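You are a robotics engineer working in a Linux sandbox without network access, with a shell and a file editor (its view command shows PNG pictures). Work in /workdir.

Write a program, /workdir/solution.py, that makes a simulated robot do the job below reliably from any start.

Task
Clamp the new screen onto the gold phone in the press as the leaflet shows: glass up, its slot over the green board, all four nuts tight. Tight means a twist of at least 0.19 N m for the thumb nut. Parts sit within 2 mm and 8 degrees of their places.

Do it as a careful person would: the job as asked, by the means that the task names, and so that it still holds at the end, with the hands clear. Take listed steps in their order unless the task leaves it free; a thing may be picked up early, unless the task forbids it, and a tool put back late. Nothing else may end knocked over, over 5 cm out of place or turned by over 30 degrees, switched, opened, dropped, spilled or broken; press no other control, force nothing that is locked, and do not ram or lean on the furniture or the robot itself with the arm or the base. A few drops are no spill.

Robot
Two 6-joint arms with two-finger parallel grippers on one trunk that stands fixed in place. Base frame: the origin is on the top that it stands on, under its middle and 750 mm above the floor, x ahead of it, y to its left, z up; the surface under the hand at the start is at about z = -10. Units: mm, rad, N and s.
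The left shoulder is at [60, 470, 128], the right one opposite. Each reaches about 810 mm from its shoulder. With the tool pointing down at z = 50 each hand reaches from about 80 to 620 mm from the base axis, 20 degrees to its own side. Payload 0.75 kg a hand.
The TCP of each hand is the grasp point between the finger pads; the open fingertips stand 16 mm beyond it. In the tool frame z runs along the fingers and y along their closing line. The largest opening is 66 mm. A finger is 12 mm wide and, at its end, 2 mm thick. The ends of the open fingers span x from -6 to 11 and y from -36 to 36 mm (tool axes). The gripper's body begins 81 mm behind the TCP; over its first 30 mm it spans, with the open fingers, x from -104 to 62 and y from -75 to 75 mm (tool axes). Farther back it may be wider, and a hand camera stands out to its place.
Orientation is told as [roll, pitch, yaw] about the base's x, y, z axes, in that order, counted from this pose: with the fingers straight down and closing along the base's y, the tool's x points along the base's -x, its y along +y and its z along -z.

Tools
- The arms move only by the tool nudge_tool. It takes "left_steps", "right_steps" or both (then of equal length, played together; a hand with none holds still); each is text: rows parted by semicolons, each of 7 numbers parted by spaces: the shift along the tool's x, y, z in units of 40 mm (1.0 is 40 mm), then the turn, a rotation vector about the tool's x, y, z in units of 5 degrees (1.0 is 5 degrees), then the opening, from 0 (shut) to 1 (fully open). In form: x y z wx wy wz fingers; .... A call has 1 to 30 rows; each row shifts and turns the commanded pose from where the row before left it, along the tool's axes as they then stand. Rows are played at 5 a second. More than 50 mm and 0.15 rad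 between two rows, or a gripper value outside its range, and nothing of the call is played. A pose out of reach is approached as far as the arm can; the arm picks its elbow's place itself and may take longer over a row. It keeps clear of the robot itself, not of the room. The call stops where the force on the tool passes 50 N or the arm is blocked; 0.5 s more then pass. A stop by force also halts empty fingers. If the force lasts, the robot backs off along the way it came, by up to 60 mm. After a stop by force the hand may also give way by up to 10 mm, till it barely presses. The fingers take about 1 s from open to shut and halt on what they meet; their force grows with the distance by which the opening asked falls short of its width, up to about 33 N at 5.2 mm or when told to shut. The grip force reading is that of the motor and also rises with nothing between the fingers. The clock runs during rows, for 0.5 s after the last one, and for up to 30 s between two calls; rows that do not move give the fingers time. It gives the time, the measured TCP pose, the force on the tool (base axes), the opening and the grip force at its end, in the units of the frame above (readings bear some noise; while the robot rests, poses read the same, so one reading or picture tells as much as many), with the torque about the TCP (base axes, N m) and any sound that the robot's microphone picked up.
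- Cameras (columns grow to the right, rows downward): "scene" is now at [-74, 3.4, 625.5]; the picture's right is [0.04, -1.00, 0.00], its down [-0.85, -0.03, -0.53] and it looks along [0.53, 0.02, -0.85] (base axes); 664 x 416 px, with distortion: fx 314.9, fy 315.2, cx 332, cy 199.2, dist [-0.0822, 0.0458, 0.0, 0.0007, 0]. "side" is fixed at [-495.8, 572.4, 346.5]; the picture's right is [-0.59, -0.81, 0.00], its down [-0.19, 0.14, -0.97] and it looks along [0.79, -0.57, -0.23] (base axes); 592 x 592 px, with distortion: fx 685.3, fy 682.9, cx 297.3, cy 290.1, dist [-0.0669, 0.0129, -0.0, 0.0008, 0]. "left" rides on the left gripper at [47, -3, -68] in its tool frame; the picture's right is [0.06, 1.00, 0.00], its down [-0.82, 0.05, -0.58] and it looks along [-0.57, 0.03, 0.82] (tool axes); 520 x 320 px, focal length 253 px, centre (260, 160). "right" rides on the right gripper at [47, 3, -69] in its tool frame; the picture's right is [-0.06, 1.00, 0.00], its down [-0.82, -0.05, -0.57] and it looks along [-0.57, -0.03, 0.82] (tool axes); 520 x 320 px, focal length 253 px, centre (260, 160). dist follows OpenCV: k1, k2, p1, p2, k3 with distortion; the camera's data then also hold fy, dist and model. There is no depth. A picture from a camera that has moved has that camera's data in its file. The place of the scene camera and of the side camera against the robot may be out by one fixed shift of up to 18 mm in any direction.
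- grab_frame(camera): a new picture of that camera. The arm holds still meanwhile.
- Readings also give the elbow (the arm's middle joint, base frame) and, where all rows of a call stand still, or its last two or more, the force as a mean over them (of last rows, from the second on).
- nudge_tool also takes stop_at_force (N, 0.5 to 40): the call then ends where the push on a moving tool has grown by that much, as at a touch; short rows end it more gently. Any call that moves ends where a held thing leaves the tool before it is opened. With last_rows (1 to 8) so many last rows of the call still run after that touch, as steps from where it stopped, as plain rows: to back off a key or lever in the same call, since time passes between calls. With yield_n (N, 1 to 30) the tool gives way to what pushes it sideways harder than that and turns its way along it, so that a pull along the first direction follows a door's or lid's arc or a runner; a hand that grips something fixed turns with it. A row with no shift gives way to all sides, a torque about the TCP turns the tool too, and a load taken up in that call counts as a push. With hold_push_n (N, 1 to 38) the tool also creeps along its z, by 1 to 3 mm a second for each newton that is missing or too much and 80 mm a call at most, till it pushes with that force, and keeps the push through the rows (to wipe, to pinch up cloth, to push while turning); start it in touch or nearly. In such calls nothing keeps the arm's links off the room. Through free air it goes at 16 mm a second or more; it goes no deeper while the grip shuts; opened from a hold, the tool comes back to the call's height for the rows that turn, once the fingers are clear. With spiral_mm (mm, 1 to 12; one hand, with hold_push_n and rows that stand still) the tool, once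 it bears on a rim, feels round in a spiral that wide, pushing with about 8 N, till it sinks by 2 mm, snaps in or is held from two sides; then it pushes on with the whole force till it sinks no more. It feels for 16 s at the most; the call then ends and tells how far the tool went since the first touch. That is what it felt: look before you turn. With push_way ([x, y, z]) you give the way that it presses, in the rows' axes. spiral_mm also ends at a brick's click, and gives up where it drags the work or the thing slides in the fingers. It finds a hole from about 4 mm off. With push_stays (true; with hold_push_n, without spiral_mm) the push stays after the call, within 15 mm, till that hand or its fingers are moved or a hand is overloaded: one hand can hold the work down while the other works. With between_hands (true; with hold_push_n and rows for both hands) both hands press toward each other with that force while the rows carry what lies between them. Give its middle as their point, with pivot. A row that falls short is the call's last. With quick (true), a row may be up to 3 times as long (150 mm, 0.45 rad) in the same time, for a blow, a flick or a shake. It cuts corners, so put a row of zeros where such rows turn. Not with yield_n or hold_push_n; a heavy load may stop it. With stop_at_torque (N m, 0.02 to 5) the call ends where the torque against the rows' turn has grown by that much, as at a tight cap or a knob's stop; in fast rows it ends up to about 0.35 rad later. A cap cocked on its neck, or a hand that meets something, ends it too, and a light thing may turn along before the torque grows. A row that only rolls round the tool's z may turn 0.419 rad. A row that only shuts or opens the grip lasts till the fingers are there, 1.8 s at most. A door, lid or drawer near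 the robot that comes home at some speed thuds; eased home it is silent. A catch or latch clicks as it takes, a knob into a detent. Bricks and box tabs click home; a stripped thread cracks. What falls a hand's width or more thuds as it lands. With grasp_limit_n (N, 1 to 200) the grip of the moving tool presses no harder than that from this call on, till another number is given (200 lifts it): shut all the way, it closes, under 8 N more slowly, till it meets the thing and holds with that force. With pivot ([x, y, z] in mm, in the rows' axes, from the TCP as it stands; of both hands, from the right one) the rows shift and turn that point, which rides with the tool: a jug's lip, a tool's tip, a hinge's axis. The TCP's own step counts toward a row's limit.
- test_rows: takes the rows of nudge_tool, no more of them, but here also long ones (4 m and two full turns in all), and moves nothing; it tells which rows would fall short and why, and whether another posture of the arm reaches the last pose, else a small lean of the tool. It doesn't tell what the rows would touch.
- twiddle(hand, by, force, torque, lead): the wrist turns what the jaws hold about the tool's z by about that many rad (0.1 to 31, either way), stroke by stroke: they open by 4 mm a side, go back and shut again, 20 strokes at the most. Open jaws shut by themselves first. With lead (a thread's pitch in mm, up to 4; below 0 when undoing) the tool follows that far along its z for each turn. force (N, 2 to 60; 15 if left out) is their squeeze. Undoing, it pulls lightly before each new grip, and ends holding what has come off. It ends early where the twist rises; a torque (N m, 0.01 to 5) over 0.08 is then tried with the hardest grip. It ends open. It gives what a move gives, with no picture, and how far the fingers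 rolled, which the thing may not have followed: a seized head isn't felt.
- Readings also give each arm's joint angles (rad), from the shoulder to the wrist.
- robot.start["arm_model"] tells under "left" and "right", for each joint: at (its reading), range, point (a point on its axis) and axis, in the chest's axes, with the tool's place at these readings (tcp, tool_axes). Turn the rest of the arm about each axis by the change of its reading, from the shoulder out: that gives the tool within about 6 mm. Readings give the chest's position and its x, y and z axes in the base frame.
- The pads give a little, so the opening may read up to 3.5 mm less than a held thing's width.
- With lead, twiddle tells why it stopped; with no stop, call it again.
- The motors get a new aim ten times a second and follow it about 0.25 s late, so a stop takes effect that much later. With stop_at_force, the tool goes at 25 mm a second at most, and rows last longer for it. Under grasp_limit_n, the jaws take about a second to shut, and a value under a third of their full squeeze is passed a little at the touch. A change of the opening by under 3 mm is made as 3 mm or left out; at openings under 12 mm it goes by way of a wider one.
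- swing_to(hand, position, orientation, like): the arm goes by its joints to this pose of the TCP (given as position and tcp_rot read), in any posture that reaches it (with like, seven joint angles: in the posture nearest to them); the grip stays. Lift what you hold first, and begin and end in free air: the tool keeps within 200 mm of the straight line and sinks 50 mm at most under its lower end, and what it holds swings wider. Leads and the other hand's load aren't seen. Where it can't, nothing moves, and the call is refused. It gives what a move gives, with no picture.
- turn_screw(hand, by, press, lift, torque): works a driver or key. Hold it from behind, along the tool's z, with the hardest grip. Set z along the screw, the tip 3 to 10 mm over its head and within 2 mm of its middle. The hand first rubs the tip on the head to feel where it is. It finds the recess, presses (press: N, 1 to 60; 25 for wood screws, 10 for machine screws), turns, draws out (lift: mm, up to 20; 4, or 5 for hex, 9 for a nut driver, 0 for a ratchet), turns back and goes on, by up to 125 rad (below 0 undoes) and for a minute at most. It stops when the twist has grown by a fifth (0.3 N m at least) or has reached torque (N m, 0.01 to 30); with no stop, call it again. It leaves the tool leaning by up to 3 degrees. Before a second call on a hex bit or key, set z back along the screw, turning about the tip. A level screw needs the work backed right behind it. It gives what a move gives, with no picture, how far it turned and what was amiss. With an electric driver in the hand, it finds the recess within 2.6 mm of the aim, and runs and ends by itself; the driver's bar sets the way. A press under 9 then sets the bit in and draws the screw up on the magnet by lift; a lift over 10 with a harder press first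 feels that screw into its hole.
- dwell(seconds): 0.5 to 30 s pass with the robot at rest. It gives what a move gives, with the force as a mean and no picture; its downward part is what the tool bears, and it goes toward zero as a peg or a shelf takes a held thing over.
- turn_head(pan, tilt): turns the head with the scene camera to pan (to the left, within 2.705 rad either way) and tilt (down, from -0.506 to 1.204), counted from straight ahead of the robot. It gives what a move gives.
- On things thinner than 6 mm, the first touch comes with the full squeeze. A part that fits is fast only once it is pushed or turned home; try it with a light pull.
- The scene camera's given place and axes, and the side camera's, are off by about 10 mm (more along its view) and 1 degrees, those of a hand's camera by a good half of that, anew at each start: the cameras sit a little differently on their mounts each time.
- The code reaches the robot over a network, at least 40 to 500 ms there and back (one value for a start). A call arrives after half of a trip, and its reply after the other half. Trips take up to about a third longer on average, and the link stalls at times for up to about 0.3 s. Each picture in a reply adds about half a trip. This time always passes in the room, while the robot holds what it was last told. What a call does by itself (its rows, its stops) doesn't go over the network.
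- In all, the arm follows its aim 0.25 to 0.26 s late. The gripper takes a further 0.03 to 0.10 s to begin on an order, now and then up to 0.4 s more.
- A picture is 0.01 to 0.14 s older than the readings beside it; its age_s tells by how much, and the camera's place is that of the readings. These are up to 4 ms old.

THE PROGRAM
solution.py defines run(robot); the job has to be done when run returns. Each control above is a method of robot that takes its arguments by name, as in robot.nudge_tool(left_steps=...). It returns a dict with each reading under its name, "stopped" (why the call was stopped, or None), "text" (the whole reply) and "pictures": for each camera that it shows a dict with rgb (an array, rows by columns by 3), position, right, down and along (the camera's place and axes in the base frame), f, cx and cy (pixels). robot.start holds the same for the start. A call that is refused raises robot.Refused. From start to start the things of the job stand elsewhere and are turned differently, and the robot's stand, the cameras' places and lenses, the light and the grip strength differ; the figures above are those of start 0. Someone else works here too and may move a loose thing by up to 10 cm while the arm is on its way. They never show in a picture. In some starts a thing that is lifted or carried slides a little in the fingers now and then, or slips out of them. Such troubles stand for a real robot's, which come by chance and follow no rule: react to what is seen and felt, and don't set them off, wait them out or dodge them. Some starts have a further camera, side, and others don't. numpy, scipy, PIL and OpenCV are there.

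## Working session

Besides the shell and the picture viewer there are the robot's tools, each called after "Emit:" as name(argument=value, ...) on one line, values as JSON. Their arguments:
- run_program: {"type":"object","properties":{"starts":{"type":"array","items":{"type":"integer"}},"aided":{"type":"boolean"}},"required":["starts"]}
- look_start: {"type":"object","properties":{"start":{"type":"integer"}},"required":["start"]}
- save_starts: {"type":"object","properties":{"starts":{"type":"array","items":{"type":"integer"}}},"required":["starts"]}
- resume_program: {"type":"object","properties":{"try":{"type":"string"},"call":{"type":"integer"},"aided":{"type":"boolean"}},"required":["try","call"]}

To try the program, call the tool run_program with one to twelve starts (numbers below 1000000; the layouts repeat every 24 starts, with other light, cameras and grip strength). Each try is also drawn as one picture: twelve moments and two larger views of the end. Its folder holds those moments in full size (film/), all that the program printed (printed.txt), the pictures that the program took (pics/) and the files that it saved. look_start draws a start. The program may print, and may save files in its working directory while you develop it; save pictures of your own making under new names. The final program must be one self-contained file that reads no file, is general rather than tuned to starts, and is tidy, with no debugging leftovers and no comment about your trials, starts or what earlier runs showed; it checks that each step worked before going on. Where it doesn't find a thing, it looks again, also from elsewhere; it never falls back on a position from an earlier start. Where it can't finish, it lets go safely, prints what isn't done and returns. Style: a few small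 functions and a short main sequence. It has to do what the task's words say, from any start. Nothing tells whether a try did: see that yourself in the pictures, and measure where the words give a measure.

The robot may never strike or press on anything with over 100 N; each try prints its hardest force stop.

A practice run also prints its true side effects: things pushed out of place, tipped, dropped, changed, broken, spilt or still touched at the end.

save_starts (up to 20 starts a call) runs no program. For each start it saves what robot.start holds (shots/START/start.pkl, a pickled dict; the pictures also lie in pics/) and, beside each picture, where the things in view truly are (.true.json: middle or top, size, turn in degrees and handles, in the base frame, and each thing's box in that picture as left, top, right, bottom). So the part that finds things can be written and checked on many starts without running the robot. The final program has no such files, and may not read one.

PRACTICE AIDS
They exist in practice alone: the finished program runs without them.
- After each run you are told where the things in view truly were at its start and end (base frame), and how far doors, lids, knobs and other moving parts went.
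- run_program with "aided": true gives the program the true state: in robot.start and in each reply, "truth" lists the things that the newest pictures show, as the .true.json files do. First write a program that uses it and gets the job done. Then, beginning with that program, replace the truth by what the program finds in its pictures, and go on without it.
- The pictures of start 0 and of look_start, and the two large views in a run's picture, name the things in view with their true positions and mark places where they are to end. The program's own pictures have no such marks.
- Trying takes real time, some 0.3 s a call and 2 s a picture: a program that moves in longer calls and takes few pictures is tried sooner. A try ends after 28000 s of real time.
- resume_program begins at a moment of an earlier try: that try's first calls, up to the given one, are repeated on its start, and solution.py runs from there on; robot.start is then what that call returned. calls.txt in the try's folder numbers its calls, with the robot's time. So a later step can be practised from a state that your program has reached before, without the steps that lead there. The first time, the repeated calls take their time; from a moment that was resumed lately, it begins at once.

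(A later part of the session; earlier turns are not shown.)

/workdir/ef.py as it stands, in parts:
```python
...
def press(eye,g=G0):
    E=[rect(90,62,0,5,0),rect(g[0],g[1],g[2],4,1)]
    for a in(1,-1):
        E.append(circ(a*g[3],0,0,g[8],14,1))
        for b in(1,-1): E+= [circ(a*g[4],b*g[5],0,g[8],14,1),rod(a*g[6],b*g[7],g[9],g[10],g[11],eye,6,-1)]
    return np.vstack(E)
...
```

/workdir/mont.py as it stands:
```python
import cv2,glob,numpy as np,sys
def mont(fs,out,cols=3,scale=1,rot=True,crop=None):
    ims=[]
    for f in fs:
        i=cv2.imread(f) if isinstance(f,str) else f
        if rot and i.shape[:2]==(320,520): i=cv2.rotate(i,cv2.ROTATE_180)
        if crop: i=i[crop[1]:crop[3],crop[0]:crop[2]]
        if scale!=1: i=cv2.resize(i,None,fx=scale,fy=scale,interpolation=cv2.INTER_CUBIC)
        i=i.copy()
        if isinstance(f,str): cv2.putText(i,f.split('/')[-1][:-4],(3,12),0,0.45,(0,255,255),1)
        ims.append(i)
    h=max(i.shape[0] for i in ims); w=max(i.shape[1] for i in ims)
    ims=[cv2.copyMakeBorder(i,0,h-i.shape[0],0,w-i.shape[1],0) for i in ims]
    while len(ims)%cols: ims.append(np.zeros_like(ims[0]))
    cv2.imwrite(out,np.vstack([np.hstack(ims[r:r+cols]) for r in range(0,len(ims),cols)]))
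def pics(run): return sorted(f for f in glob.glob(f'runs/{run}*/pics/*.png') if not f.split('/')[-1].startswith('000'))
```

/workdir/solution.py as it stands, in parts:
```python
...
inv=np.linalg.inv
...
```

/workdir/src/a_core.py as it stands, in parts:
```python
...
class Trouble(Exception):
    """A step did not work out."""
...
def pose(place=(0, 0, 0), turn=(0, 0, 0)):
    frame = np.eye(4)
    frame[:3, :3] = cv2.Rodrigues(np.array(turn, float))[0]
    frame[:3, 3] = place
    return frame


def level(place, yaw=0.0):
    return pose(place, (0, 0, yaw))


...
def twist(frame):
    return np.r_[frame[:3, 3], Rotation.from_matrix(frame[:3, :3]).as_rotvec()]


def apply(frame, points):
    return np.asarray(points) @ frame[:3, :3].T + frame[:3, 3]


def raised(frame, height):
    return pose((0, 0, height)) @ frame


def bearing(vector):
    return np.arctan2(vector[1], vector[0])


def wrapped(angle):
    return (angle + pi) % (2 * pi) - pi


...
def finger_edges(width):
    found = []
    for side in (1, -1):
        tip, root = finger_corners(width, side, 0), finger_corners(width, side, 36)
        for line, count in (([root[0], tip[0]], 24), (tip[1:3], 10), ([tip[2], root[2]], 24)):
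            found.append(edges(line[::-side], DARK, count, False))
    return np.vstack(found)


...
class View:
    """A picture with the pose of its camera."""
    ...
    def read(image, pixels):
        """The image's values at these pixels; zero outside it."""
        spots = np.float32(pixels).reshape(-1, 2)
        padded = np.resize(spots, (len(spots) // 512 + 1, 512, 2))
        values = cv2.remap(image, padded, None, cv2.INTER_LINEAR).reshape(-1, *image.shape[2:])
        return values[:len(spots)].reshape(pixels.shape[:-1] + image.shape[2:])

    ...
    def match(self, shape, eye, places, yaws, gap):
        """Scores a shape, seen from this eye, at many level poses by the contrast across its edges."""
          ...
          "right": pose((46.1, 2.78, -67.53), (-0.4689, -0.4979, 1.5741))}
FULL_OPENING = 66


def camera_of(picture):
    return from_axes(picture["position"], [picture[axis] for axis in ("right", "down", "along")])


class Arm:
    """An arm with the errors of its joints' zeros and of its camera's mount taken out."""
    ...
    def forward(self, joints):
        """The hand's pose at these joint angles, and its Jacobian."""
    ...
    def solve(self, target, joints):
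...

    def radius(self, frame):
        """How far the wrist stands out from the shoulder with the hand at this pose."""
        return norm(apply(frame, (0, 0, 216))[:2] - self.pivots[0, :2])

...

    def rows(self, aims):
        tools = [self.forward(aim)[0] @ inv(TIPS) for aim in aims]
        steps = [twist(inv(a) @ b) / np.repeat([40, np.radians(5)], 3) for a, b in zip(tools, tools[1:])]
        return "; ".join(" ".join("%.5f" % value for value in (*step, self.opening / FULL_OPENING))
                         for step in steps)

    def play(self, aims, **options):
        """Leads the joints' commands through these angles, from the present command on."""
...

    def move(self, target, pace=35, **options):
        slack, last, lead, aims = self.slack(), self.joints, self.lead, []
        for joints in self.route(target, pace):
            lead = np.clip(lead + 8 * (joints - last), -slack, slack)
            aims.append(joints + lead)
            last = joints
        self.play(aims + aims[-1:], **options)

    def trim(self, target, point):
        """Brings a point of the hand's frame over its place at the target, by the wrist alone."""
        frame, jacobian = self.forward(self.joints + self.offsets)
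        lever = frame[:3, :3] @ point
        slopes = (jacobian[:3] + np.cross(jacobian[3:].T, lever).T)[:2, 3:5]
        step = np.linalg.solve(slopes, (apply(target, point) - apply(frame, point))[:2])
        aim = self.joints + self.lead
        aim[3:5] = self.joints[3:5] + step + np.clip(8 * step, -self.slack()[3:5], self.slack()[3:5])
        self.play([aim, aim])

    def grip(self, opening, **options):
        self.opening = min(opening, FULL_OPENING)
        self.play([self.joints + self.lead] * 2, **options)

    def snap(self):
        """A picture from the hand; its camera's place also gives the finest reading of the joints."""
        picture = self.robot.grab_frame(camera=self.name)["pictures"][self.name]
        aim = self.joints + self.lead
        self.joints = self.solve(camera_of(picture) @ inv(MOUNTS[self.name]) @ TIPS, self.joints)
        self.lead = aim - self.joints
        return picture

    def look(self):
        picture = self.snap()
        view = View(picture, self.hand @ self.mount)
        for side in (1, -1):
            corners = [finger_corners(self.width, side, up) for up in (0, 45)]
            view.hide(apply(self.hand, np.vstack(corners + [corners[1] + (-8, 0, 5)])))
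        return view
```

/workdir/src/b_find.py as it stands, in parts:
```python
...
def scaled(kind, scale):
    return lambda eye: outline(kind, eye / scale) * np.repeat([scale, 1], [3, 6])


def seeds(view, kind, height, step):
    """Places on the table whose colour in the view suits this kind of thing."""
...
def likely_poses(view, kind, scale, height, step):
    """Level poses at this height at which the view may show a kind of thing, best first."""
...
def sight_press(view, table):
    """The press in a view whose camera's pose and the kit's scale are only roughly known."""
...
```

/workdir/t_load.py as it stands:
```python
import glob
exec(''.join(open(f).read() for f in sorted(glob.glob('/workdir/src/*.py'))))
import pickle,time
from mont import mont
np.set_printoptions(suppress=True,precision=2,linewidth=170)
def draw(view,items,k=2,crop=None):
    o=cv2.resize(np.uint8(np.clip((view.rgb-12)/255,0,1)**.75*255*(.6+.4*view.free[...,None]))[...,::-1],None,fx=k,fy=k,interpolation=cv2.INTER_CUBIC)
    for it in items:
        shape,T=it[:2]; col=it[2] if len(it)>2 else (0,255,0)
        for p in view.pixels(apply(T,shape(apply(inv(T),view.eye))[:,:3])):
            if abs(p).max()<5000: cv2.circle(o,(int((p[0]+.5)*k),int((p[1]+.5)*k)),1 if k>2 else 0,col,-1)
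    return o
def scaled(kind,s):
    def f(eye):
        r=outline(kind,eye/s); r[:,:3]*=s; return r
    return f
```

```bash
cd /workdir && python - <<'E'
s=open('/workdir/src/a_core.py').read()
a=s.index('    def radius(self, frame):'); b=s.index('    def rows(self, aims):')
s=s[:a]+'''    def outward(self, frame):
        """The way from the shoulder to the wrist with the hand at this pose."""
        return apply(frame, WRIST) - self.pivots[1]

    def within_reach(self, frame):
        """This pose, drawn toward the shoulder or pushed from it as far as the arm needs."""
        way = self.outward(frame)
        radius = np.clip(norm(way[:2]), 170, np.sqrt(max(SPAN ** 2 - way[2] ** 2, 0)))
        return pose((*way[:2] * (radius / norm(way[:2]) - 1), 0)) @ frame

    def posture(self, frame):
        """The motor angles that put the hand at this pose."""
        joints = self.solve(frame, np.array([bearing(self.outward(frame)), 0.4, 1.4, 0, 1.4, 0]))
        return wrapped(joints - self.offsets)

    def slack(self):
        """How far each joint's command has to lead it before friction lets it move."""
        return np.array([4, 1 + norm(self.outward(self.hand)[:2]) / 45, 6, 3, 4, 4]) / 1000

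    def route(self, joints, target, pace):
        """Motor angles along a straight line; the wrist rolls the way that stays within its range."""
        start, goal = self.forward(joints + self.offsets)[0], self.posture(target)
        roll = goal[5] - joints[5]
        end = self.forward(np.r_[goal[:5], joints[5]] + self.offsets)[0]
        shift, turn = (end - start)[:3, 3], twist(inv(start) @ end)[3:]
        count = int(np.ceil(1.25 * max(norm(shift) / pace, (norm(turn) + abs(roll)) / 0.125) + 1e-9))
        path, joints = [], joints + self.offsets
        for share in np.arange(1, count + 1) / count:
            share -= np.sin(2 * pi * share) / (8 * pi)
            joints = self.solve(pose(shift * share) @ start @ pose(turn=turn * share), joints)
            path.append(joints - self.offsets + np.eye(6)[5] * roll * share)
        return path

'''+s[b:]
a=s.index('    def move(self, target'); b=s.index('    def trim(self')
s=s[:a]+'''    def move(self, *targets, pace=35, **options):
        slack, path, lead, aims = self.slack(), [self.joints], self.lead, []
        for target in targets:
            path += self.route(path[-1], target, pace)
        for step, joints in zip(np.diff(path, axis=0), path[1:]):
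            lead = np.clip(lead + 8 * step, -slack, slack)
            aims.append(joints + lead)
        self.play(aims + aims[-1:], **options)

    def travel(self, target, height):
        """Goes to a pose, crossing the table no lower than this height."""
        ends = [self.within_reach(raised(frame, height - frame[2, 3]))
                for frame in (self.hand, target) if frame[2, 3] < height - 5]
        self.move(*ends, target)
        if self.reply["stopped"]:
            raise Trouble("the %s arm was stopped on its way" % self.name)

'''+s[b:]
s=s.replace('FULL_OPENING = 66\n','FULL_OPENING = 66\nWRIST = (0, 0, 216)\nSPAN = 599\n')
s=s.replace('''    def look(self):
        picture = self.snap()
        view = View(picture, self.hand @ self.mount)
''','''    def look(self, picture=None):
        picture = picture or self.snap()
        view = View(picture, self.hand @ self.mount)
''')
open('/workdir/src/a_core.py','w').write(s)
E
cat > src/c_calib.py <<'E'


# ---------------------------------------------------------------- calibration

PRESS_VIEWS = [(0, -0.3, 0, 190), (0, 0, 0, 140), (1.0, 0, 0.3, 125), (0.8, -0.4, 0.3, 150),
               (0, -0.5, 0, 230), (-0.8, -0.4, -0.3, 150), (-1.0, 0, -0.3, 125), (0, 0.2, 0, 125)]
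CLEAR = 135


def park(arm, table):
    arm.travel(level((300, 430 * arm.side, table + 190)), table + CLEAR)


def measure_mount(arm):
    """Finds where the camera sits from the fingers' outline in its pictures."""
    shifts = np.mgrid[-18:19:1.5, -18:19:1.5, -18:19:3].reshape(3, -1).T
    fits = []
    for opening in (30, 48, FULL_OPENING):
        arm.grip(opening)
        view = View(arm.snap(), arm.mount)
        fingers = lambda eye: finger_edges(arm.width)
        guess = view.match(fingers, view.eye, shifts, np.zeros(len(shifts)), 1)[0][0]
        frame, share = view.fit(fingers, guess, [3] * 3 + [0.004] * 3, 1.5, arm.mount)
        if share > 0.7:
            fits.append(twist(inv(frame)))
    if not fits:
        raise Trouble("the %s camera does not show the fingers clearly" % arm.name)
    shift = np.median(fits, axis=0)
    arm.mount = pose(shift[:3], shift[3:]) @ arm.mount


class Calibration:
    """Fits the joints' zeros, the cameras' mounts, the press's pose and the kit's scale to sightings."""

    def __init__(self, arms, press):
        self.arms, self.mounts, self.sightings = arms, [arm.mount for arm in arms], []
        self.prior = np.r_[np.zeros(24), press[:3, 3], bearing(press[:, 0]), 1]
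        self.spread = np.r_[np.tile([0.04] * 6 + [0.5] * 3 + [0.004] * 3, 2), 20, 20, 6, 0.05, 0.06]
        self.state = self.prior
        self.take(self.state)

    def take(self, state):
        for arm, mount, values in zip(self.arms, self.mounts, state[:24].reshape(2, 12)):
            arm.offsets, arm.mount = values[:6], mount @ pose(values[6:9], values[9:])
        self.press, self.scale = level(state[24:27], state[27]), state[28]

    def errors(self, state):
        """Where each sighting puts the press, as a twist from where it is taken to be."""
        self.take(state)
        sized = np.diag([self.scale] * 3 + [1])
        return np.array([twist(inv(self.press) @ arm.forward(joints + arm.offsets)[0] @ arm.mount
                               @ sized @ seen @ inv(sized)) for arm, joints, seen in self.sightings])

    def add(self, arm, view):
        scale = self.scale
        frame, share = view.fit(scaled("press", scale), self.press, [10] * 3 + [0.04] * 3, 9)
        if share < 0.7:
            frame, scale = sight_press(view, self.press[2, 3])
        if frame[:3, 0] @ self.press[:3, 0] < 0:
            frame = frame @ level((0, 0, 0), pi)
        seen = inv(view.camera) @ view.fit(scaled("press", scale), frame, [20] * 3 + [0.1] * 3, 2)[0]
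        seen[:3, 3] /= scale
        self.sightings.append((arm, arm.joints, seen))
        self.state = least_squares(self.misfit, self.state, x_scale=self.spread, max_nfev=8).x
        self.take(self.state)

    def misfit(self, state):
        errors = self.errors(state) / (0.3, 0.3, 0.5, 0.003, 0.003, 0.002)
        return np.r_[errors.ravel(), (state - self.prior) / self.spread]


def scene_view(robot, pan=0.0, tilt=1.0):
    robot.turn_head(pan=pan, tilt=tilt)
    picture = robot.grab_frame(camera="scene")["pictures"]["scene"]
    return View(picture, camera_of(picture))


def calibrate(robot, arms):
    view = scene_view(robot)
    frame = sight_press(view, -5)[0]
    way = frame[:3, 3] - view.eye
    fit = Calibration(arms, level(view.eye + way * (-5 - view.eye[2]) / way[2], bearing(frame[:, 0])))
    for arm in arms:
        for yaw, pitch, roll, height in PRESS_VIEWS:
            centre = fit.press[:3, 3]
            facing = level(centre, bearing(centre - arm.pivots[1]) + yaw) @ pose(turn=(roll, pitch, 0))
            target = facing @ pose((-0.45 * height, 0, height))
            arm.travel(arm.within_reach(raised(target, centre[2] + height - target[2, 3])), -1000)
            fit.add(arm, arm.look())
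        park(arm, fit.press[2, 3])
    return fit
E
cat > mk <<'E'
#!/bin/bash
# ./mk [extra files]: solution.py = src/*.py + extra
cd /workdir; cat src/*.py "$@" > solution.py; python -c "import ast;ast.parse(open('solution.py').read())" && wc -l solution.py
E
chmod +x mk
cat > x_cal.py <<'E'


import pickle, time
np.set_printoptions(suppress=True,precision=2,linewidth=170)
def run(robot):
    t0=time.time(); LOG=[]
    arms=[Arm(robot,'right'),Arm(robot,'left')]
    for arm in arms:
        park(arm,-5); m=arm.mount; measure_mount(arm); print(arm.name,twist(arm.mount@inv(m))*[1,1,1,57,57,57])
    fit=calibrate(robot,arms)
    e=fit.errors(fit.state)*[1,1,1,57,57,57]
    print('rms',np.sqrt((e**2).mean(0)),'max',abs(e).max(0)); print(fit.press[:3,3],np.degrees(fit.state[27]),'%.4f'%fit.scale,time.time()-t0)
    print(fit.state[:24].reshape(2,12)*([57]*6+[1]*3+[57]*3))
    z=fit.press[2,3]
    def shot(arm,tag):
        p=arm.snap(); LOG.append(dict(tag=tag,arm=arm.name,pic=p,hand=arm.hand,mount=arm.mount,width=arm.width))
    v=robot.grab_frame(camera='scene')['pictures']['scene']
    for arm in arms:
        ys=(-480,-260,-40) if arm.side<0 else (330,130)
        for i,y in enumerate(ys):
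            for x in (130,270,410)[::1-2*(i%2)]:
                arm.travel(arm.within_reach(level((x,y,z+210))@pose(turn=(0,.15,0))),z+CLEAR); shot(arm,'sweep')
        park(arm,z)
    pickle.dump(dict(log=LOG,scene=v,press=fit.press,scale=fit.scale,truth=robot.start.get('truth')),open('log.pkl','wb'))
    print(time.time()-t0)
E
./mk x_cal.py
```

```text
588 solution.py
```

Emit:
run_program(starts=[1,20], aided=true)

```text
start 1: the program crashed; ended at 6 s after 7 calls; force stops 0; side effects: none; picture: runs/009_start1/film.png
truly, at the start (base frame, mm): press base middle [211.0, -217.0, 37.0], turned 5.0 degrees; brass peg middle [361.0, 48.0, 25.0], turned 147.0 degrees; brass peg middle [370.0, -60.0, 19.0], turned -156.0 degrees; brass peg middle [335.0, -33.0, 19.0], turned -43.0 degrees; brass peg middle [406.0, -243.0, 19.0], turned 1.0 degrees; brass peg middle [349.0, -206.0, 19.0], turned -97.0 degrees; brass peg middle [297.0, 102.0, 19.0], turned 158.0 degrees; gold phone middle [317.0, -345.0, 4.0], turned -14.0 degrees; new screen middle [339.0, -448.0, 12.0], turned 0.0 degrees; blue rubber pad middle [177.0, -592.0, 3.0], turned 63.0 degrees; pressure plate middle [518.0, -446.0, 5.0], turned 12.0 degrees; red clamp bar middle [462.0, -122.0, 5.0], turned -149.0 degrees; red clamp bar middle [468.0, -323.0, 5.0], turned 32.0 degrees; yellow washer middle [461.0, 6.0, 3.0], turned -158.0 degrees; yellow washer middle [144.0, 42.0, 3.0], turned -31.0 degrees; yellow washer middle [368.0, 46.0, 3.0], turned -106.0 degrees
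truly, at the end (base frame, mm): press base middle [211.0, -217.0, 37.0], turned 5.0 degrees; brass peg middle [361.0, 48.0, 25.0], turned 147.0 degrees; brass peg middle [370.0, -60.0, 19.0], turned -156.0 degrees; brass peg middle [335.0, -33.0, 19.0], turned -43.0 degrees; brass peg middle [406.0, -243.0, 19.0], turned 1.0 degrees; brass peg middle [349.0, -206.0, 19.0], turned -97.0 degrees; brass peg middle [297.0, 102.0, 19.0], turned 158.0 degrees; gold phone middle [317.0, -345.0, 4.0], turned -14.0 degrees; new screen middle [339.0, -448.0, 12.0], turned 0.0 degrees; blue rubber pad middle [177.0, -592.0, 3.0], turned 63.0 degrees; pressure plate middle [518.0, -446.0, 5.0], turned 12.0 degrees; red clamp bar middle [462.0, -122.0, 5.0], turned -149.0 degrees; red clamp bar middle [468.0, -323.0, 5.0], turned 32.0 degrees; yellow washer middle [461.0, 6.0, 3.0], turned -158.0 degrees; yellow washer middle [144.0, 42.0, 3.0], turned -31.0 degrees; yellow washer middle [368.0, 46.0, 3.0], turned -106.0 degrees
Traceback (most recent call last):
  File "solution.py", line 572, in run
    park(arm,-5); m=arm.mount; measure_mount(arm); print(arm.name,twist(arm.mount@inv(m))*[1,1,1,57,57,57])
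                               ~~~~~~~~~~~~~^^^^^
  File "solution.py", line 499, in measure_mount
    raise Trouble("the %s camera does not show the fingers clearly" % arm.name)
<run_path>.Trouble: the right camera does not show the fingers clearly

start 20: the program crashed; ended at 10 s after 7 calls; force stops 0; side effects: none; picture: runs/009_start20/film.png
truly, at the start (base frame, mm): press base middle [201.0, 17.0, 26.0], turned -137.0 degrees; brass peg middle [341.0, 81.0, 9.0], turned -144.0 degrees; brass peg middle [347.0, 223.0, 9.0], turned 166.0 degrees; brass peg middle [387.0, 284.0, 9.0], turned 50.0 degrees; brass peg middle [363.0, 333.0, 9.0], turned -51.0 degrees; brass peg middle [303.0, 219.0, 15.0], turned -46.0 degrees; brass peg middle [404.0, 134.0, 9.0], turned 110.0 degrees; gold phone middle [357.0, -115.0, -4.0], turned 0.0 degrees; new screen middle [371.0, -209.0, 5.0], turned 0.0 degrees; blue rubber pad middle [190.0, -222.0, -5.0], turned -14.0 degrees; pressure plate middle [582.0, -293.0, -3.0], turned 34.0 degrees; red clamp bar middle [401.0, 51.0, -3.0], turned -150.0 degrees; red clamp bar middle [302.0, -324.0, -3.0], turned -89.0 degrees; yellow washer middle [84.0, 161.0, -5.0], turned 43.0 degrees; yellow washer middle [310.0, 225.0, -5.0], turned 85.0 degrees; yellow washer middle [420.0, 343.0, -5.0], turned 86.0 degrees
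truly, at the end (base frame, mm): press base middle [201.0, 17.0, 26.0], turned -137.0 degrees; brass peg middle [341.0, 81.0, 9.0], turned -144.0 degrees; brass peg middle [347.0, 223.0, 9.0], turned 166.0 degrees; brass peg middle [387.0, 284.0, 9.0], turned 50.0 degrees; brass peg middle [363.0, 333.0, 9.0], turned -51.0 degrees; brass peg middle [303.0, 219.0, 15.0], turned -46.0 degrees; brass peg middle [404.0, 134.0, 9.0], turned 110.0 degrees; gold phone middle [357.0, -115.0, -4.0], turned 0.0 degrees; new screen middle [371.0, -209.0, 5.0], turned 0.0 degrees; blue rubber pad middle [190.0, -222.0, -5.0], turned -14.0 degrees; pressure plate middle [582.0, -293.0, -3.0], turned 34.0 degrees; red clamp bar middle [401.0, 51.0, -3.0], turned -150.0 degrees; red clamp bar middle [302.0, -324.0, -3.0], turned -89.0 degrees; yellow washer middle [84.0, 161.0, -5.0], turned 43.0 degrees; yellow washer middle [310.0, 225.0, -5.0], turned 85.0 degrees; yellow washer middle [420.0, 343.0, -5.0], turned 86.0 degrees
Traceback (most recent call last):
  File "solution.py", line 572, in run
    park(arm,-5); m=arm.mount; measure_mount(arm); print(arm.name,twist(arm.mount@inv(m))*[1,1,1,57,57,57])
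                               ~~~~~~~~~~~~~^^^^^
  File "solution.py", line 499, in measure_mount
    raise Trouble("the %s camera does not show the fingers clearly" % arm.name)
<run_path>.Trouble: the right camera does not show the fingers clearly
```

```bash
cd /workdir && cat runs/009_start1/calls.txt; ls runs/009_start1/pics; cat > t10.py <<'E'
from t_load import *
ims=[]
for s in range(24):
  d=pickle.load(open(f'shots/{s}/start.pkl','rb'))
  for h in('right','left'):
    mount=inv(TIPS)@MOUNTS[h]
    view=View(d['pictures'][h],mount); w=d[h+'_width']
    shifts = np.mgrid[-18:19:1.5, -18:19:1.5, -18:19:3].reshape(3, -1).T
    fingers = lambda eye: finger_edges(w)
    guess,sc = view.match(fingers, view.eye, shifts, np.zeros(len(shifts)), 1)[0]
    frame, share = view.fit(fingers, guess, [3] * 3 + [0.004] * 3, 1.5, mount)
    print(s,h,guess[:3,3],'%.2f %.2f'%(sc,share),twist(frame)*[1,1,1,57,57,57])
    if s<3: ims.append(draw(view,[(fingers,frame)],1))
mont(ims,'v/a.png',3,rot=False)
E
python t10.py | head -20
```

```text
1 1.4 s nudge_tool
2 2.8 s nudge_tool
3 2.9 s grab_frame
4 4.2 s nudge_tool
5 4.3 s grab_frame
6 5.7 s nudge_tool
7 5.7 s grab_frame
000_left.json
000_left.png
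000_right.json
000_right.png
000_scene.json
000_scene.png
000_side.json
000_side.png
003_right.json
003_right.png
005_right.json
005_right.png
008_right.json
008_right.png
0 right [-15. -18.  15.] 0.28 0.21 [-14.3  -17.57  14.53  -0.12   0.01   0.06]
0 left [-13.5   1.5  15. ] 0.30 0.12 [-13.51   1.43  16.11  -0.11  -0.12   0.04]
1 right [-18.  -3.  -6.] 0.33 0.22 [-17.42  -2.93  -6.2   -0.03  -0.18  -0.1 ]
1 left [-16.5  -6.   -6. ] 0.29 0.20 [-16.39  -5.79  -4.09   0.05  -0.09  -0.01]
2 right [-18.  -6.  12.] 0.26 0.13 [-18.4   -5.65  13.14  -0.05   0.11   0.13]
2 left [16.5 16.5 15. ] 0.32 0.28 [16.4  16.91 15.35  0.12 -0.09 -0.03]
3 right [-10.5  -3.    9. ] 0.30 0.12 [-10.58  -2.33  10.4    0.06  -0.06   0.07]
3 left [18. 15. 18.] 0.30 0.25 [17.3  14.99 19.71 -0.39 -0.03  0.23]
4 right [-18.  -13.5  12. ] 0.34 0.21 [-17.83 -13.19  13.78  -0.14  -0.3   -0.07]
4 left [ -3. -18. -18.] 0.28 0.28 [ -2.04 -18.62 -20.24  -0.14  -0.07   0.17]
5 right [  1.5   0.  -12. ] 0.29 0.20 [  1.55  -0.02 -11.92  -0.    -0.01  -0.11]
5 left [-13.5  -4.5  15. ] 0.28 0.13 [-13.32  -4.76  15.33  -0.09   0.03   0.09]
6 right [-18.   -1.5   6. ] 0.36 0.26 [-17.53  -1.97   6.44  -0.06   0.09  -0.07]
6 left [ -6.  -9. -18.] 0.27 0.22 [ -5.5   -9.35 -17.8   -0.02  -0.15   0.08]
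7 right [-16.5  -1.5   9. ] 0.34 0.16 [-16.93  -1.62   8.59   0.07   0.18  -0.08]
7 left [-13.5  16.5 -18. ] 0.31 0.19 [-13.13  16.37 -17.32   0.09  -0.23  -0.3 ]
8 right [-18.  -3.   3.] 0.42 0.24 [-17.92  -2.82   2.29   0.1   -0.22  -0.49]
8 left [-16.5  13.5   6. ] 0.24 0.13 [-16.06  14.24   5.22   0.27   0.04  -0.29]
9 right [-16.5 -18.   15. ] 0.31 0.27 [-16.34 -18.28  15.6   -0.05  -0.11   0.45]
9 left [-13.5  -3.    3. ] 0.28 0.25 [-13.32  -3.19   2.12   0.07  -0.05  -0.14]
```

View /workdir/v/a.png

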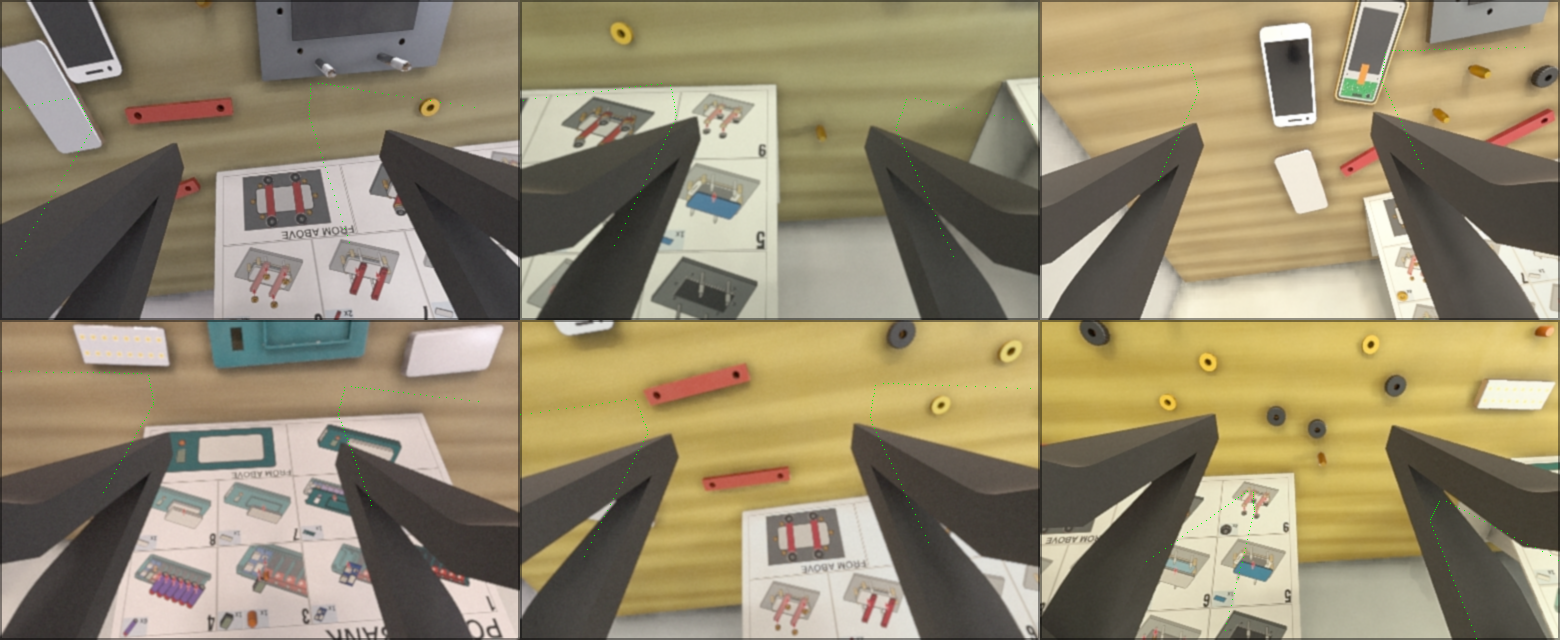

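```bash
cd /workdir && sed -i 's/line\[::-side\]/line[::side]/' src/a_core.py && python t10.py | awk '{print}' | cut -c1-100
```

```text
0 right [ 1.5  7.5 15. ] 0.88 1.00 [ 2.4   6.67 13.74 -0.14 -0.27  0.35]
0 left [ 6.   1.5 -3. ] 0.99 0.98 [ 5.23  1.44 -2.62 -0.02 -0.1   0.15]
1 right [ 3. -6. -3.] 0.99 0.99 [ 2.95 -5.68 -2.77 -0.2  -0.31  0.29]
1 left [ 4.5 -1.5 -3. ] 0.97 0.99 [ 4.75 -1.96 -4.29  0.08 -0.07 -0.23]
2 right [-1.5 -6.   0. ] 0.99 1.00 [-1.11 -6.22 -1.52  0.11 -0.05 -0.08]
2 left [-1.5  1.5 -6. ] 0.97 0.99 [-2.29  0.88 -5.49  0.1   0.02 -0.24]
3 right [ 9.  0. -9.] 0.99 1.00 [ 9.12  0.07 -8.38 -0.18 -0.21  0.17]
3 left [  6.    1.5 -15. ] 0.94 0.97 [  5.45   1.9  -13.44  -0.19  -0.09  -0.05]
4 right [1.5 0.  0. ] 0.98 1.00 [ 1.47 -0.36  0.05 -0.36 -0.13  0.65]
4 left [ 4.5  3.  -3. ] 0.99 1.00 [ 5.03  3.4  -4.08 -0.18 -0.13  0.06]
5 right [ 3.  -7.5  0. ] 0.99 1.00 [ 2.98 -7.78  0.08  0.27 -0.07 -0.41]
5 left [ 4.5 -3.  -3. ] 0.97 1.00 [ 3.77 -3.21 -3.09  0.16 -0.1  -0.36]
6 right [ 0.  0. -3.] 0.88 0.94 [-0.18  0.23 -4.6   0.05 -0.17  0.1 ]
6 left [0. 3. 6.] 0.93 0.95 [ 0.63  3.59  4.46 -0.02  0.13  0.32]
7 right [1.5 0.  3. ] 0.99 0.94 [ 2.37 -0.62  1.47  0.03 -0.18  0.2 ]
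7 left [0.  4.5 6. ] 0.92 0.96 [ 0.7   3.97  4.19  0.05 -0.08 -0.02]
8 right [ 1.5 -3.  -6. ] 0.99 0.99 [ 1.32 -2.69 -4.29 -0.13 -0.11  0.2 ]
8 left [-7.5  0.   6. ] 0.96 0.99 [-7.36  0.18  4.05 -0.36 -0.11  0.58]
9 right [ 0. -6.  0.] 0.97 1.00 [-0.52 -5.72  1.63 -0.24 -0.22  0.34]
9 left [ 7.5 -3.  -6. ] 0.93 0.99 [ 7.11 -2.11 -5.71 -0.12  0.11 -0.01]
10 right [ 9.   7.5 -3. ] 0.99 0.98 [ 7.88  6.89 -2.52 -0.23  0.03  0.44]
10 left [ 1.5 -1.5 -3. ] 1.00 1.00 [ 1.78 -1.35 -4.48  0.01 -0.04 -0.09]
11 right [-3.  -1.5  0. ] 0.97 0.97 [-3.48 -1.95  0.27 -0.12 -0.34  0.23]
11 left [ 6.  -4.5  3. ] 0.91 0.97 [ 6.33 -4.32  0.48 -0.04 -0.35  0.21]
12 right [-6.  0.  3.] 0.99 0.99 [-7.13 -0.2   4.69 -0.05  0.18  0.37]
12 left [-7.5 -6.   6. ] 0.91 0.94 [-7.51 -6.37  3.56 -0.3  -0.07  0.19]
13 right [ 0.  -4.5 -6. ] 0.91 0.96 [-0.81 -4.36 -6.36  0.11 -0.23  0.13]
13 left [ 7.5 -4.5 -9. ] 0.99 1.00 [ 7.75 -3.77 -9.75  0.2  -0.18 -0.21]
14 right [-3.  3.  3.] 0.99 0.98 [-2.78  2.81  3.12 -0.07  0.11  0.07]
14 left [-1.5  0.  -3. ] 0.93 0.99 [-1.65  0.31 -3.02  0.03  0.14  0.04]
15 right [0.  1.5 0. ] 0.98 1.00 [-0.55  1.32  0.19  0.1  -0.1  -0.32]
15 left [ 4.5 -1.5  0. ] 0.93 0.93 [ 4.63 -1.07 -0.63  0.14 -0.05 -0.19]
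16 right [1.5 4.5 3. ] 0.98 0.96 [ 0.96  4.19  2.37  0.05 -0.15  0.14]
16 left [0. 6. 0.] 1.00 0.99 [-0.86  6.02  1.44  0.04  0.01 -0.21]
17 right [ 6.  3. -6.] 0.99 1.00 [ 5.99  2.51 -6.83  0.28  0.01 -0.18]
17 left [ 4.5  4.5 -6. ] 0.98 1.00 [ 4.28  4.47 -6.87 -0.31  0.11  0.25]
18 right [ 6. -6.  0.] 0.99 0.99 [ 6.01 -5.35 -1.36 -0.11  0.06  0.17]
18 left [-4.5  0.  15. ] 0.91 0.94 [-4.18 -0.68 16.16 -0.2  -0.02 -0.07]
19 right [1.5 1.5 0. ] 0.99 0.99 [ 1.74  1.51 -2.06  0.13  0.17 -0.12]
19 left [  6.   3. -15.] 0.98 0.99 [  5.52   3.08 -13.21   0.3    0.18  -0.58]
20 right [  7.5   1.5 -15. ] 0.96 0.99 [  6.71   2.19 -13.78   0.15   0.06  -0.08]
20 left [-1.5 -1.5 -3. ] 0.94 0.97 [-1.16 -1.18 -4.7  -0.21  0.04  0.17]
21 right [4.5 0.  3. ] 0.97 0.97 [ 5.21 -0.05  0.16 -0.32 -0.03  0.66]
21 left [ 1.5  3.  -9. ] 1.00 0.98 [ 1.52  2.92 -8.28 -0.03  0.1  -0.06]
22 right [-3.  6.  3.] 0.95 0.98 [-2.51  5.31  1.73  0.36 -0.37 -0.15]
22 left [ 9.   4.5 -9. ] 0.91 0.94 [ 8.61  4.18 -8.76 -0.01  0.17  0.11]
23 right [-6. -3.  6.] 0.96 0.99 [-5.41 -3.59  4.97 -0.03 -0.29 -0.1 ]
23 left [ 6.  -1.5  0. ] 0.98 1.00 [ 5.08 -1.3  -0.3  -0.15  0.16  0.  ]
```

```bash
cd /workdir && sed -i 's/np.mgrid\[-18:19:1.5, -18:19:1.5, -18:19:3\]/np.mgrid[-18:19:1.5, -18:19:1.5, -24:25:3]/' src/c_calib.py && ./mk x_cal.py
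```

```text
588 solution.py
```

Emit:
run_program(starts=[1,20], aided=true)

```text
start 1: the program crashed; ended at 46 s after 28 calls; force stops 0; side effects: none; picture: runs/010_start1/film.png
truly, at the start (base frame, mm): press base middle [211.0, -217.0, 37.0], turned 5.0 degrees; brass peg middle [361.0, 48.0, 25.0], turned 147.0 degrees; brass peg middle [370.0, -60.0, 19.0], turned -156.0 degrees; brass peg middle [335.0, -33.0, 19.0], turned -43.0 degrees; brass peg middle [406.0, -243.0, 19.0], turned 1.0 degrees; brass peg middle [349.0, -206.0, 19.0], turned -97.0 degrees; brass peg middle [297.0, 102.0, 19.0], turned 158.0 degrees; gold phone middle [317.0, -345.0, 4.0], turned -14.0 degrees; new screen middle [339.0, -448.0, 12.0], turned 0.0 degrees; blue rubber pad middle [177.0, -592.0, 3.0], turned 63.0 degrees; pressure plate middle [518.0, -446.0, 5.0], turned 12.0 degrees; red clamp bar middle [462.0, -122.0, 5.0], turned -149.0 degrees; red clamp bar middle [468.0, -323.0, 5.0], turned 32.0 degrees; yellow washer middle [461.0, 6.0, 3.0], turned -158.0 degrees; yellow washer middle [144.0, 42.0, 3.0], turned -31.0 degrees; yellow washer middle [368.0, 46.0, 3.0], turned -106.0 degrees
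truly, at the end (base frame, mm): press base middle [211.0, -217.0, 37.0], turned 5.0 degrees; brass peg middle [361.0, 48.0, 25.0], turned 147.0 degrees; brass peg middle [370.0, -60.0, 19.0], turned -156.0 degrees; brass peg middle [335.0, -33.0, 19.0], turned -43.0 degrees; brass peg middle [406.0, -243.0, 19.0], turned 1.0 degrees; brass peg middle [349.0, -206.0, 19.0], turned -97.0 degrees; brass peg middle [297.0, 102.0, 19.0], turned 158.0 degrees; gold phone middle [317.0, -345.0, 4.0], turned -14.0 degrees; new screen middle [339.0, -448.0, 12.0], turned 0.0 degrees; blue rubber pad middle [177.0, -592.0, 3.0], turned 63.0 degrees; pressure plate middle [518.0, -446.0, 5.0], turned 12.0 degrees; red clamp bar middle [462.0, -122.0, 5.0], turned -149.0 degrees; red clamp bar middle [468.0, -323.0, 5.0], turned 32.0 degrees; yellow washer middle [461.0, 6.0, 3.0], turned -158.0 degrees; yellow washer middle [144.0, 42.0, 3.0], turned -31.0 degrees; yellow washer middle [368.0, 46.0, 3.0], turned -106.0 degrees
right [-2.92  5.69  2.97  0.22  0.25 -0.29]
left [-4.76  2.01  4.32  0.01  0.05  0.16]
Traceback (most recent call last):
  File "solution.py", line 573, in run
    fit=calibrate(robot,arms)
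  File "solution.py", line 561, in calibrate
    fit.add(arm, arm.look())
    ~~~~~~~^^^^^^^^^^^^^^^^^
  File "solution.py", line 530, in add
    frame, scale = sight_press(view, self.press[2, 3])
                   ~~~~~~~~~~~^^^^^^^^^^^^^^^^^^^^^^^^
  File "solution.py", line 471, in sight_press
    raise Trouble("the press is not in view")
<run_path>.Trouble: the press is not in view

start 20: the program crashed; ended at 29 s after 18 calls; force stops 0; side effects: none; picture: runs/010_start20/film.png
truly, at the start (base frame, mm): press base middle [201.0, 17.0, 26.0], turned -137.0 degrees; brass peg middle [341.0, 81.0, 9.0], turned -144.0 degrees; brass peg middle [347.0, 223.0, 9.0], turned 166.0 degrees; brass peg middle [387.0, 284.0, 9.0], turned 50.0 degrees; brass peg middle [363.0, 333.0, 9.0], turned -51.0 degrees; brass peg middle [303.0, 219.0, 15.0], turned -46.0 degrees; brass peg middle [404.0, 134.0, 9.0], turned 110.0 degrees; gold phone middle [357.0, -115.0, -4.0], turned 0.0 degrees; new screen middle [371.0, -209.0, 5.0], turned 0.0 degrees; blue rubber pad middle [190.0, -222.0, -5.0], turned -14.0 degrees; pressure plate middle [582.0, -293.0, -3.0], turned 34.0 degrees; red clamp bar middle [401.0, 51.0, -3.0], turned -150.0 degrees; red clamp bar middle [302.0, -324.0, -3.0], turned -89.0 degrees; yellow washer middle [84.0, 161.0, -5.0], turned 43.0 degrees; yellow washer middle [310.0, 225.0, -5.0], turned 85.0 degrees; yellow washer middle [420.0, 343.0, -5.0], turned 86.0 degrees
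truly, at the end (base frame, mm): press base middle [201.0, 17.0, 26.0], turned -137.0 degrees; brass peg middle [341.0, 81.0, 9.0], turned -144.0 degrees; brass peg middle [347.0, 223.0, 9.0], turned 166.0 degrees; brass peg middle [387.0, 284.0, 9.0], turned 50.0 degrees; brass peg middle [363.0, 333.0, 9.0], turned -51.0 degrees; brass peg middle [303.0, 219.0, 15.0], turned -46.0 degrees; brass peg middle [404.0, 134.0, 9.0], turned 110.0 degrees; gold phone middle [357.0, -115.0, -4.0], turned 0.0 degrees; new screen middle [371.0, -209.0, 5.0], turned 0.0 degrees; blue rubber pad middle [190.0, -222.0, -5.0], turned -14.0 degrees; pressure plate middle [582.0, -293.0, -3.0], turned 34.0 degrees; red clamp bar middle [401.0, 51.0, -3.0], turned -150.0 degrees; red clamp bar middle [302.0, -324.0, -3.0], turned -89.0 degrees; yellow washer middle [84.0, 161.0, -5.0], turned 43.0 degrees; yellow washer middle [310.0, 225.0, -5.0], turned 85.0 degrees; yellow washer middle [420.0, 343.0, -5.0], turned 86.0 degrees
right [-6.96 -2.13 14.32 -0.16 -0.03  0.04]
left [ 0.95  1.16  5.14  0.16  0.02 -0.15]
Traceback (most recent call last):
  File "solution.py", line 573, in run
    fit=calibrate(robot,arms)
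  File "solution.py", line 561, in calibrate
    fit.add(arm, arm.look())
    ~~~~~~~^^^^^^^^^^^^^^^^^
  File "solution.py", line 530, in add
    frame, scale = sight_press(view, self.press[2, 3])
                   ~~~~~~~~~~~^^^^^^^^^^^^^^^^^^^^^^^^
  File "solution.py", line 471, in sight_press
    raise Trouble("the press is not in view")
<run_path>.Trouble: the press is not in view
```

```bash
cd /workdir && python - <<'E'
from mont import *
f=pics('010_start1')[7:]+pics('010_start20')[6:]
print(f)
mont(f,'v/a.png',3,rot=False)
E
```

```text
['runs/010_start1/pics/021_right.png', 'runs/010_start1/pics/023_right.png', 'runs/010_start1/pics/026_right.png', 'runs/010_start1/pics/028_right.png', 'runs/010_start1/pics/034_right.png', 'runs/010_start20/pics/019_scene.png', 'runs/010_start20/pics/022_right.png']
```

View /workdir/v/a.png

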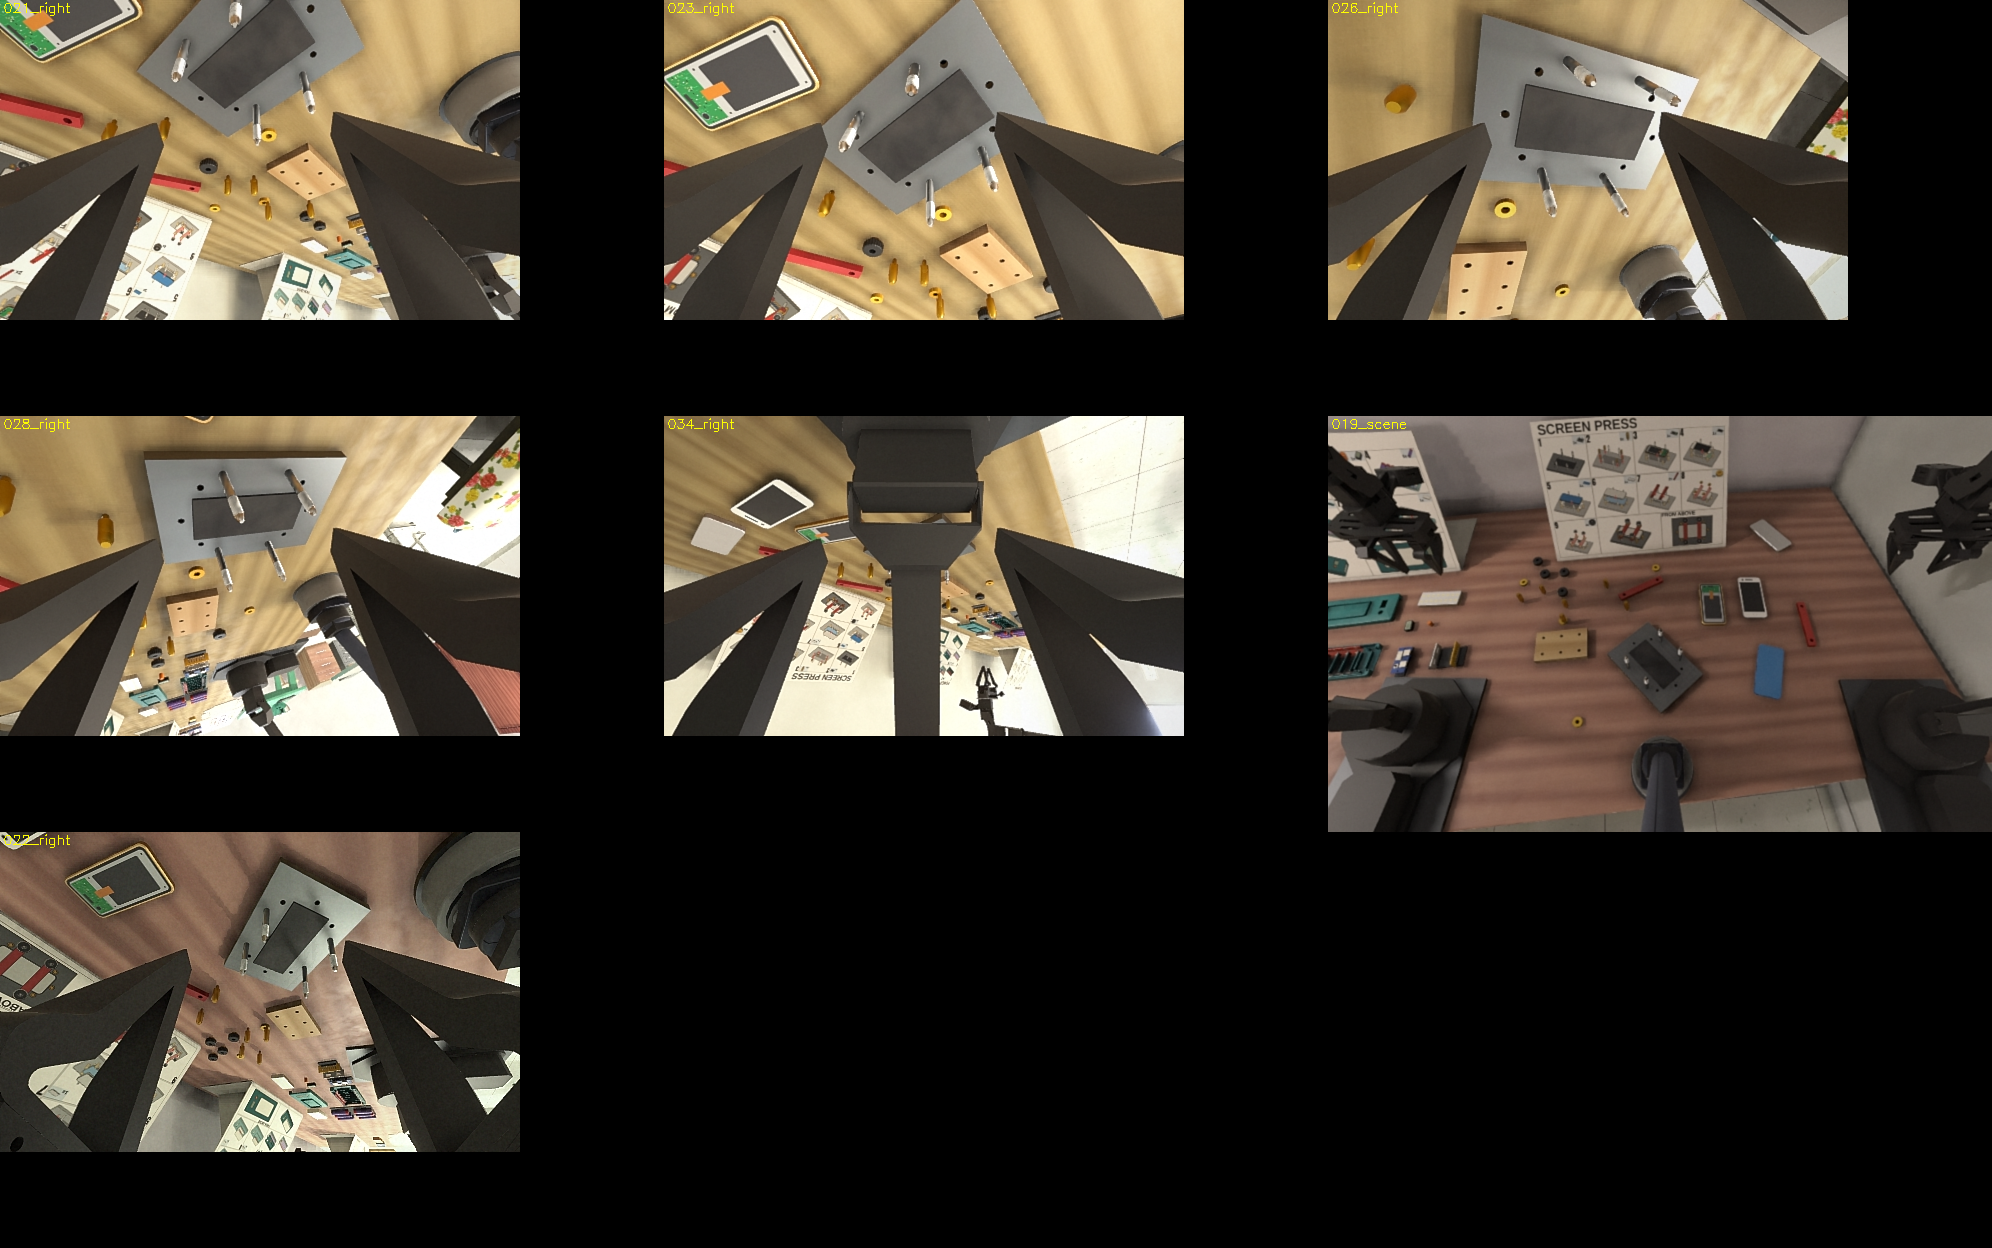

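```bash
cd /workdir && cat >> t_load.py <<'E'
import json
def loadpic(f):
    j=json.load(open(f[:-4]+'.json')); j['rgb']=cv2.imread(f)[...,::-1]; return j
E
cat runs/010_start20/pics/022_right.json | head -c 600; cat > t11.py <<'E'
from t_load import *
p=loadpic('runs/010_start20/pics/022_right.png')
if 'f' not in p: print(p.keys())
v=View(p,camera_of(p))
ims=[]
for scale in (0.8,0.87, 0.95, 1.04, 1.13):
    print(len(seeds(v,'press',-5,10)))
    for frame in likely_poses(v, "press", scale, -5, 10)[:2]:
        F,q=v.fit(scaled("press", scale), frame, (15, 15, 20, 0.06, 0.06, 0.1), 12)
        print(scale,frame[:3,3],F[:3,3],q)
        ims.append(draw(v,[(scaled('press',scale),frame,(0,0,255)),(scaled('press',scale),F)],1))
mont(ims,'v/a.png',4,rot=False)
E
python t11.py
```

```text
{"position": [143.9, -185.4, 246.3], "right": [-0.9381, 0.3462, 0.0009], "down": [0.2168, 0.5856, 0.7812], "along": [0.27, 0.733, -0.6244], "f": 253.0, "cx": 260.0, "cy": 160.0, "age_s": 0.018}1885
0.8 [-20.  20.  -5.] [-18.88  18.2   -5.53] 0.2956989247311828
0.8 [170.   0.  -5.] [166.03  -5.93   7.64] 0.30357142857142855
1885
0.87 [180.  10.  -5.] [177.46   2.35   7.88] 0.4928571428571429
0.87 [170. -20.  -5.] [174.16 -27.15  -0.49] 0.23529411764705882
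1885
0.95 [180.  10.  -5.] [178.07  10.04  -5.47] 0.3678571428571429
0.95 [160. -10.  -5.] [156.79 -14.99   0.16] 0.2679245283018868
1885
1.04 [190.  20.  -5.] [193.27   7.79   8.43] 0.3107142857142857
1.04 [180.  10.  -5.] [180.98  25.28 -26.14] 0.3607142857142857
1885
1.13 [160.   0.  -5.] [160.62  -1.77  -8.44] 0.2490566037735849
1.13 [170. -10.  -5.] [167.98   5.37 -26.37] 0.2835249042145594
```

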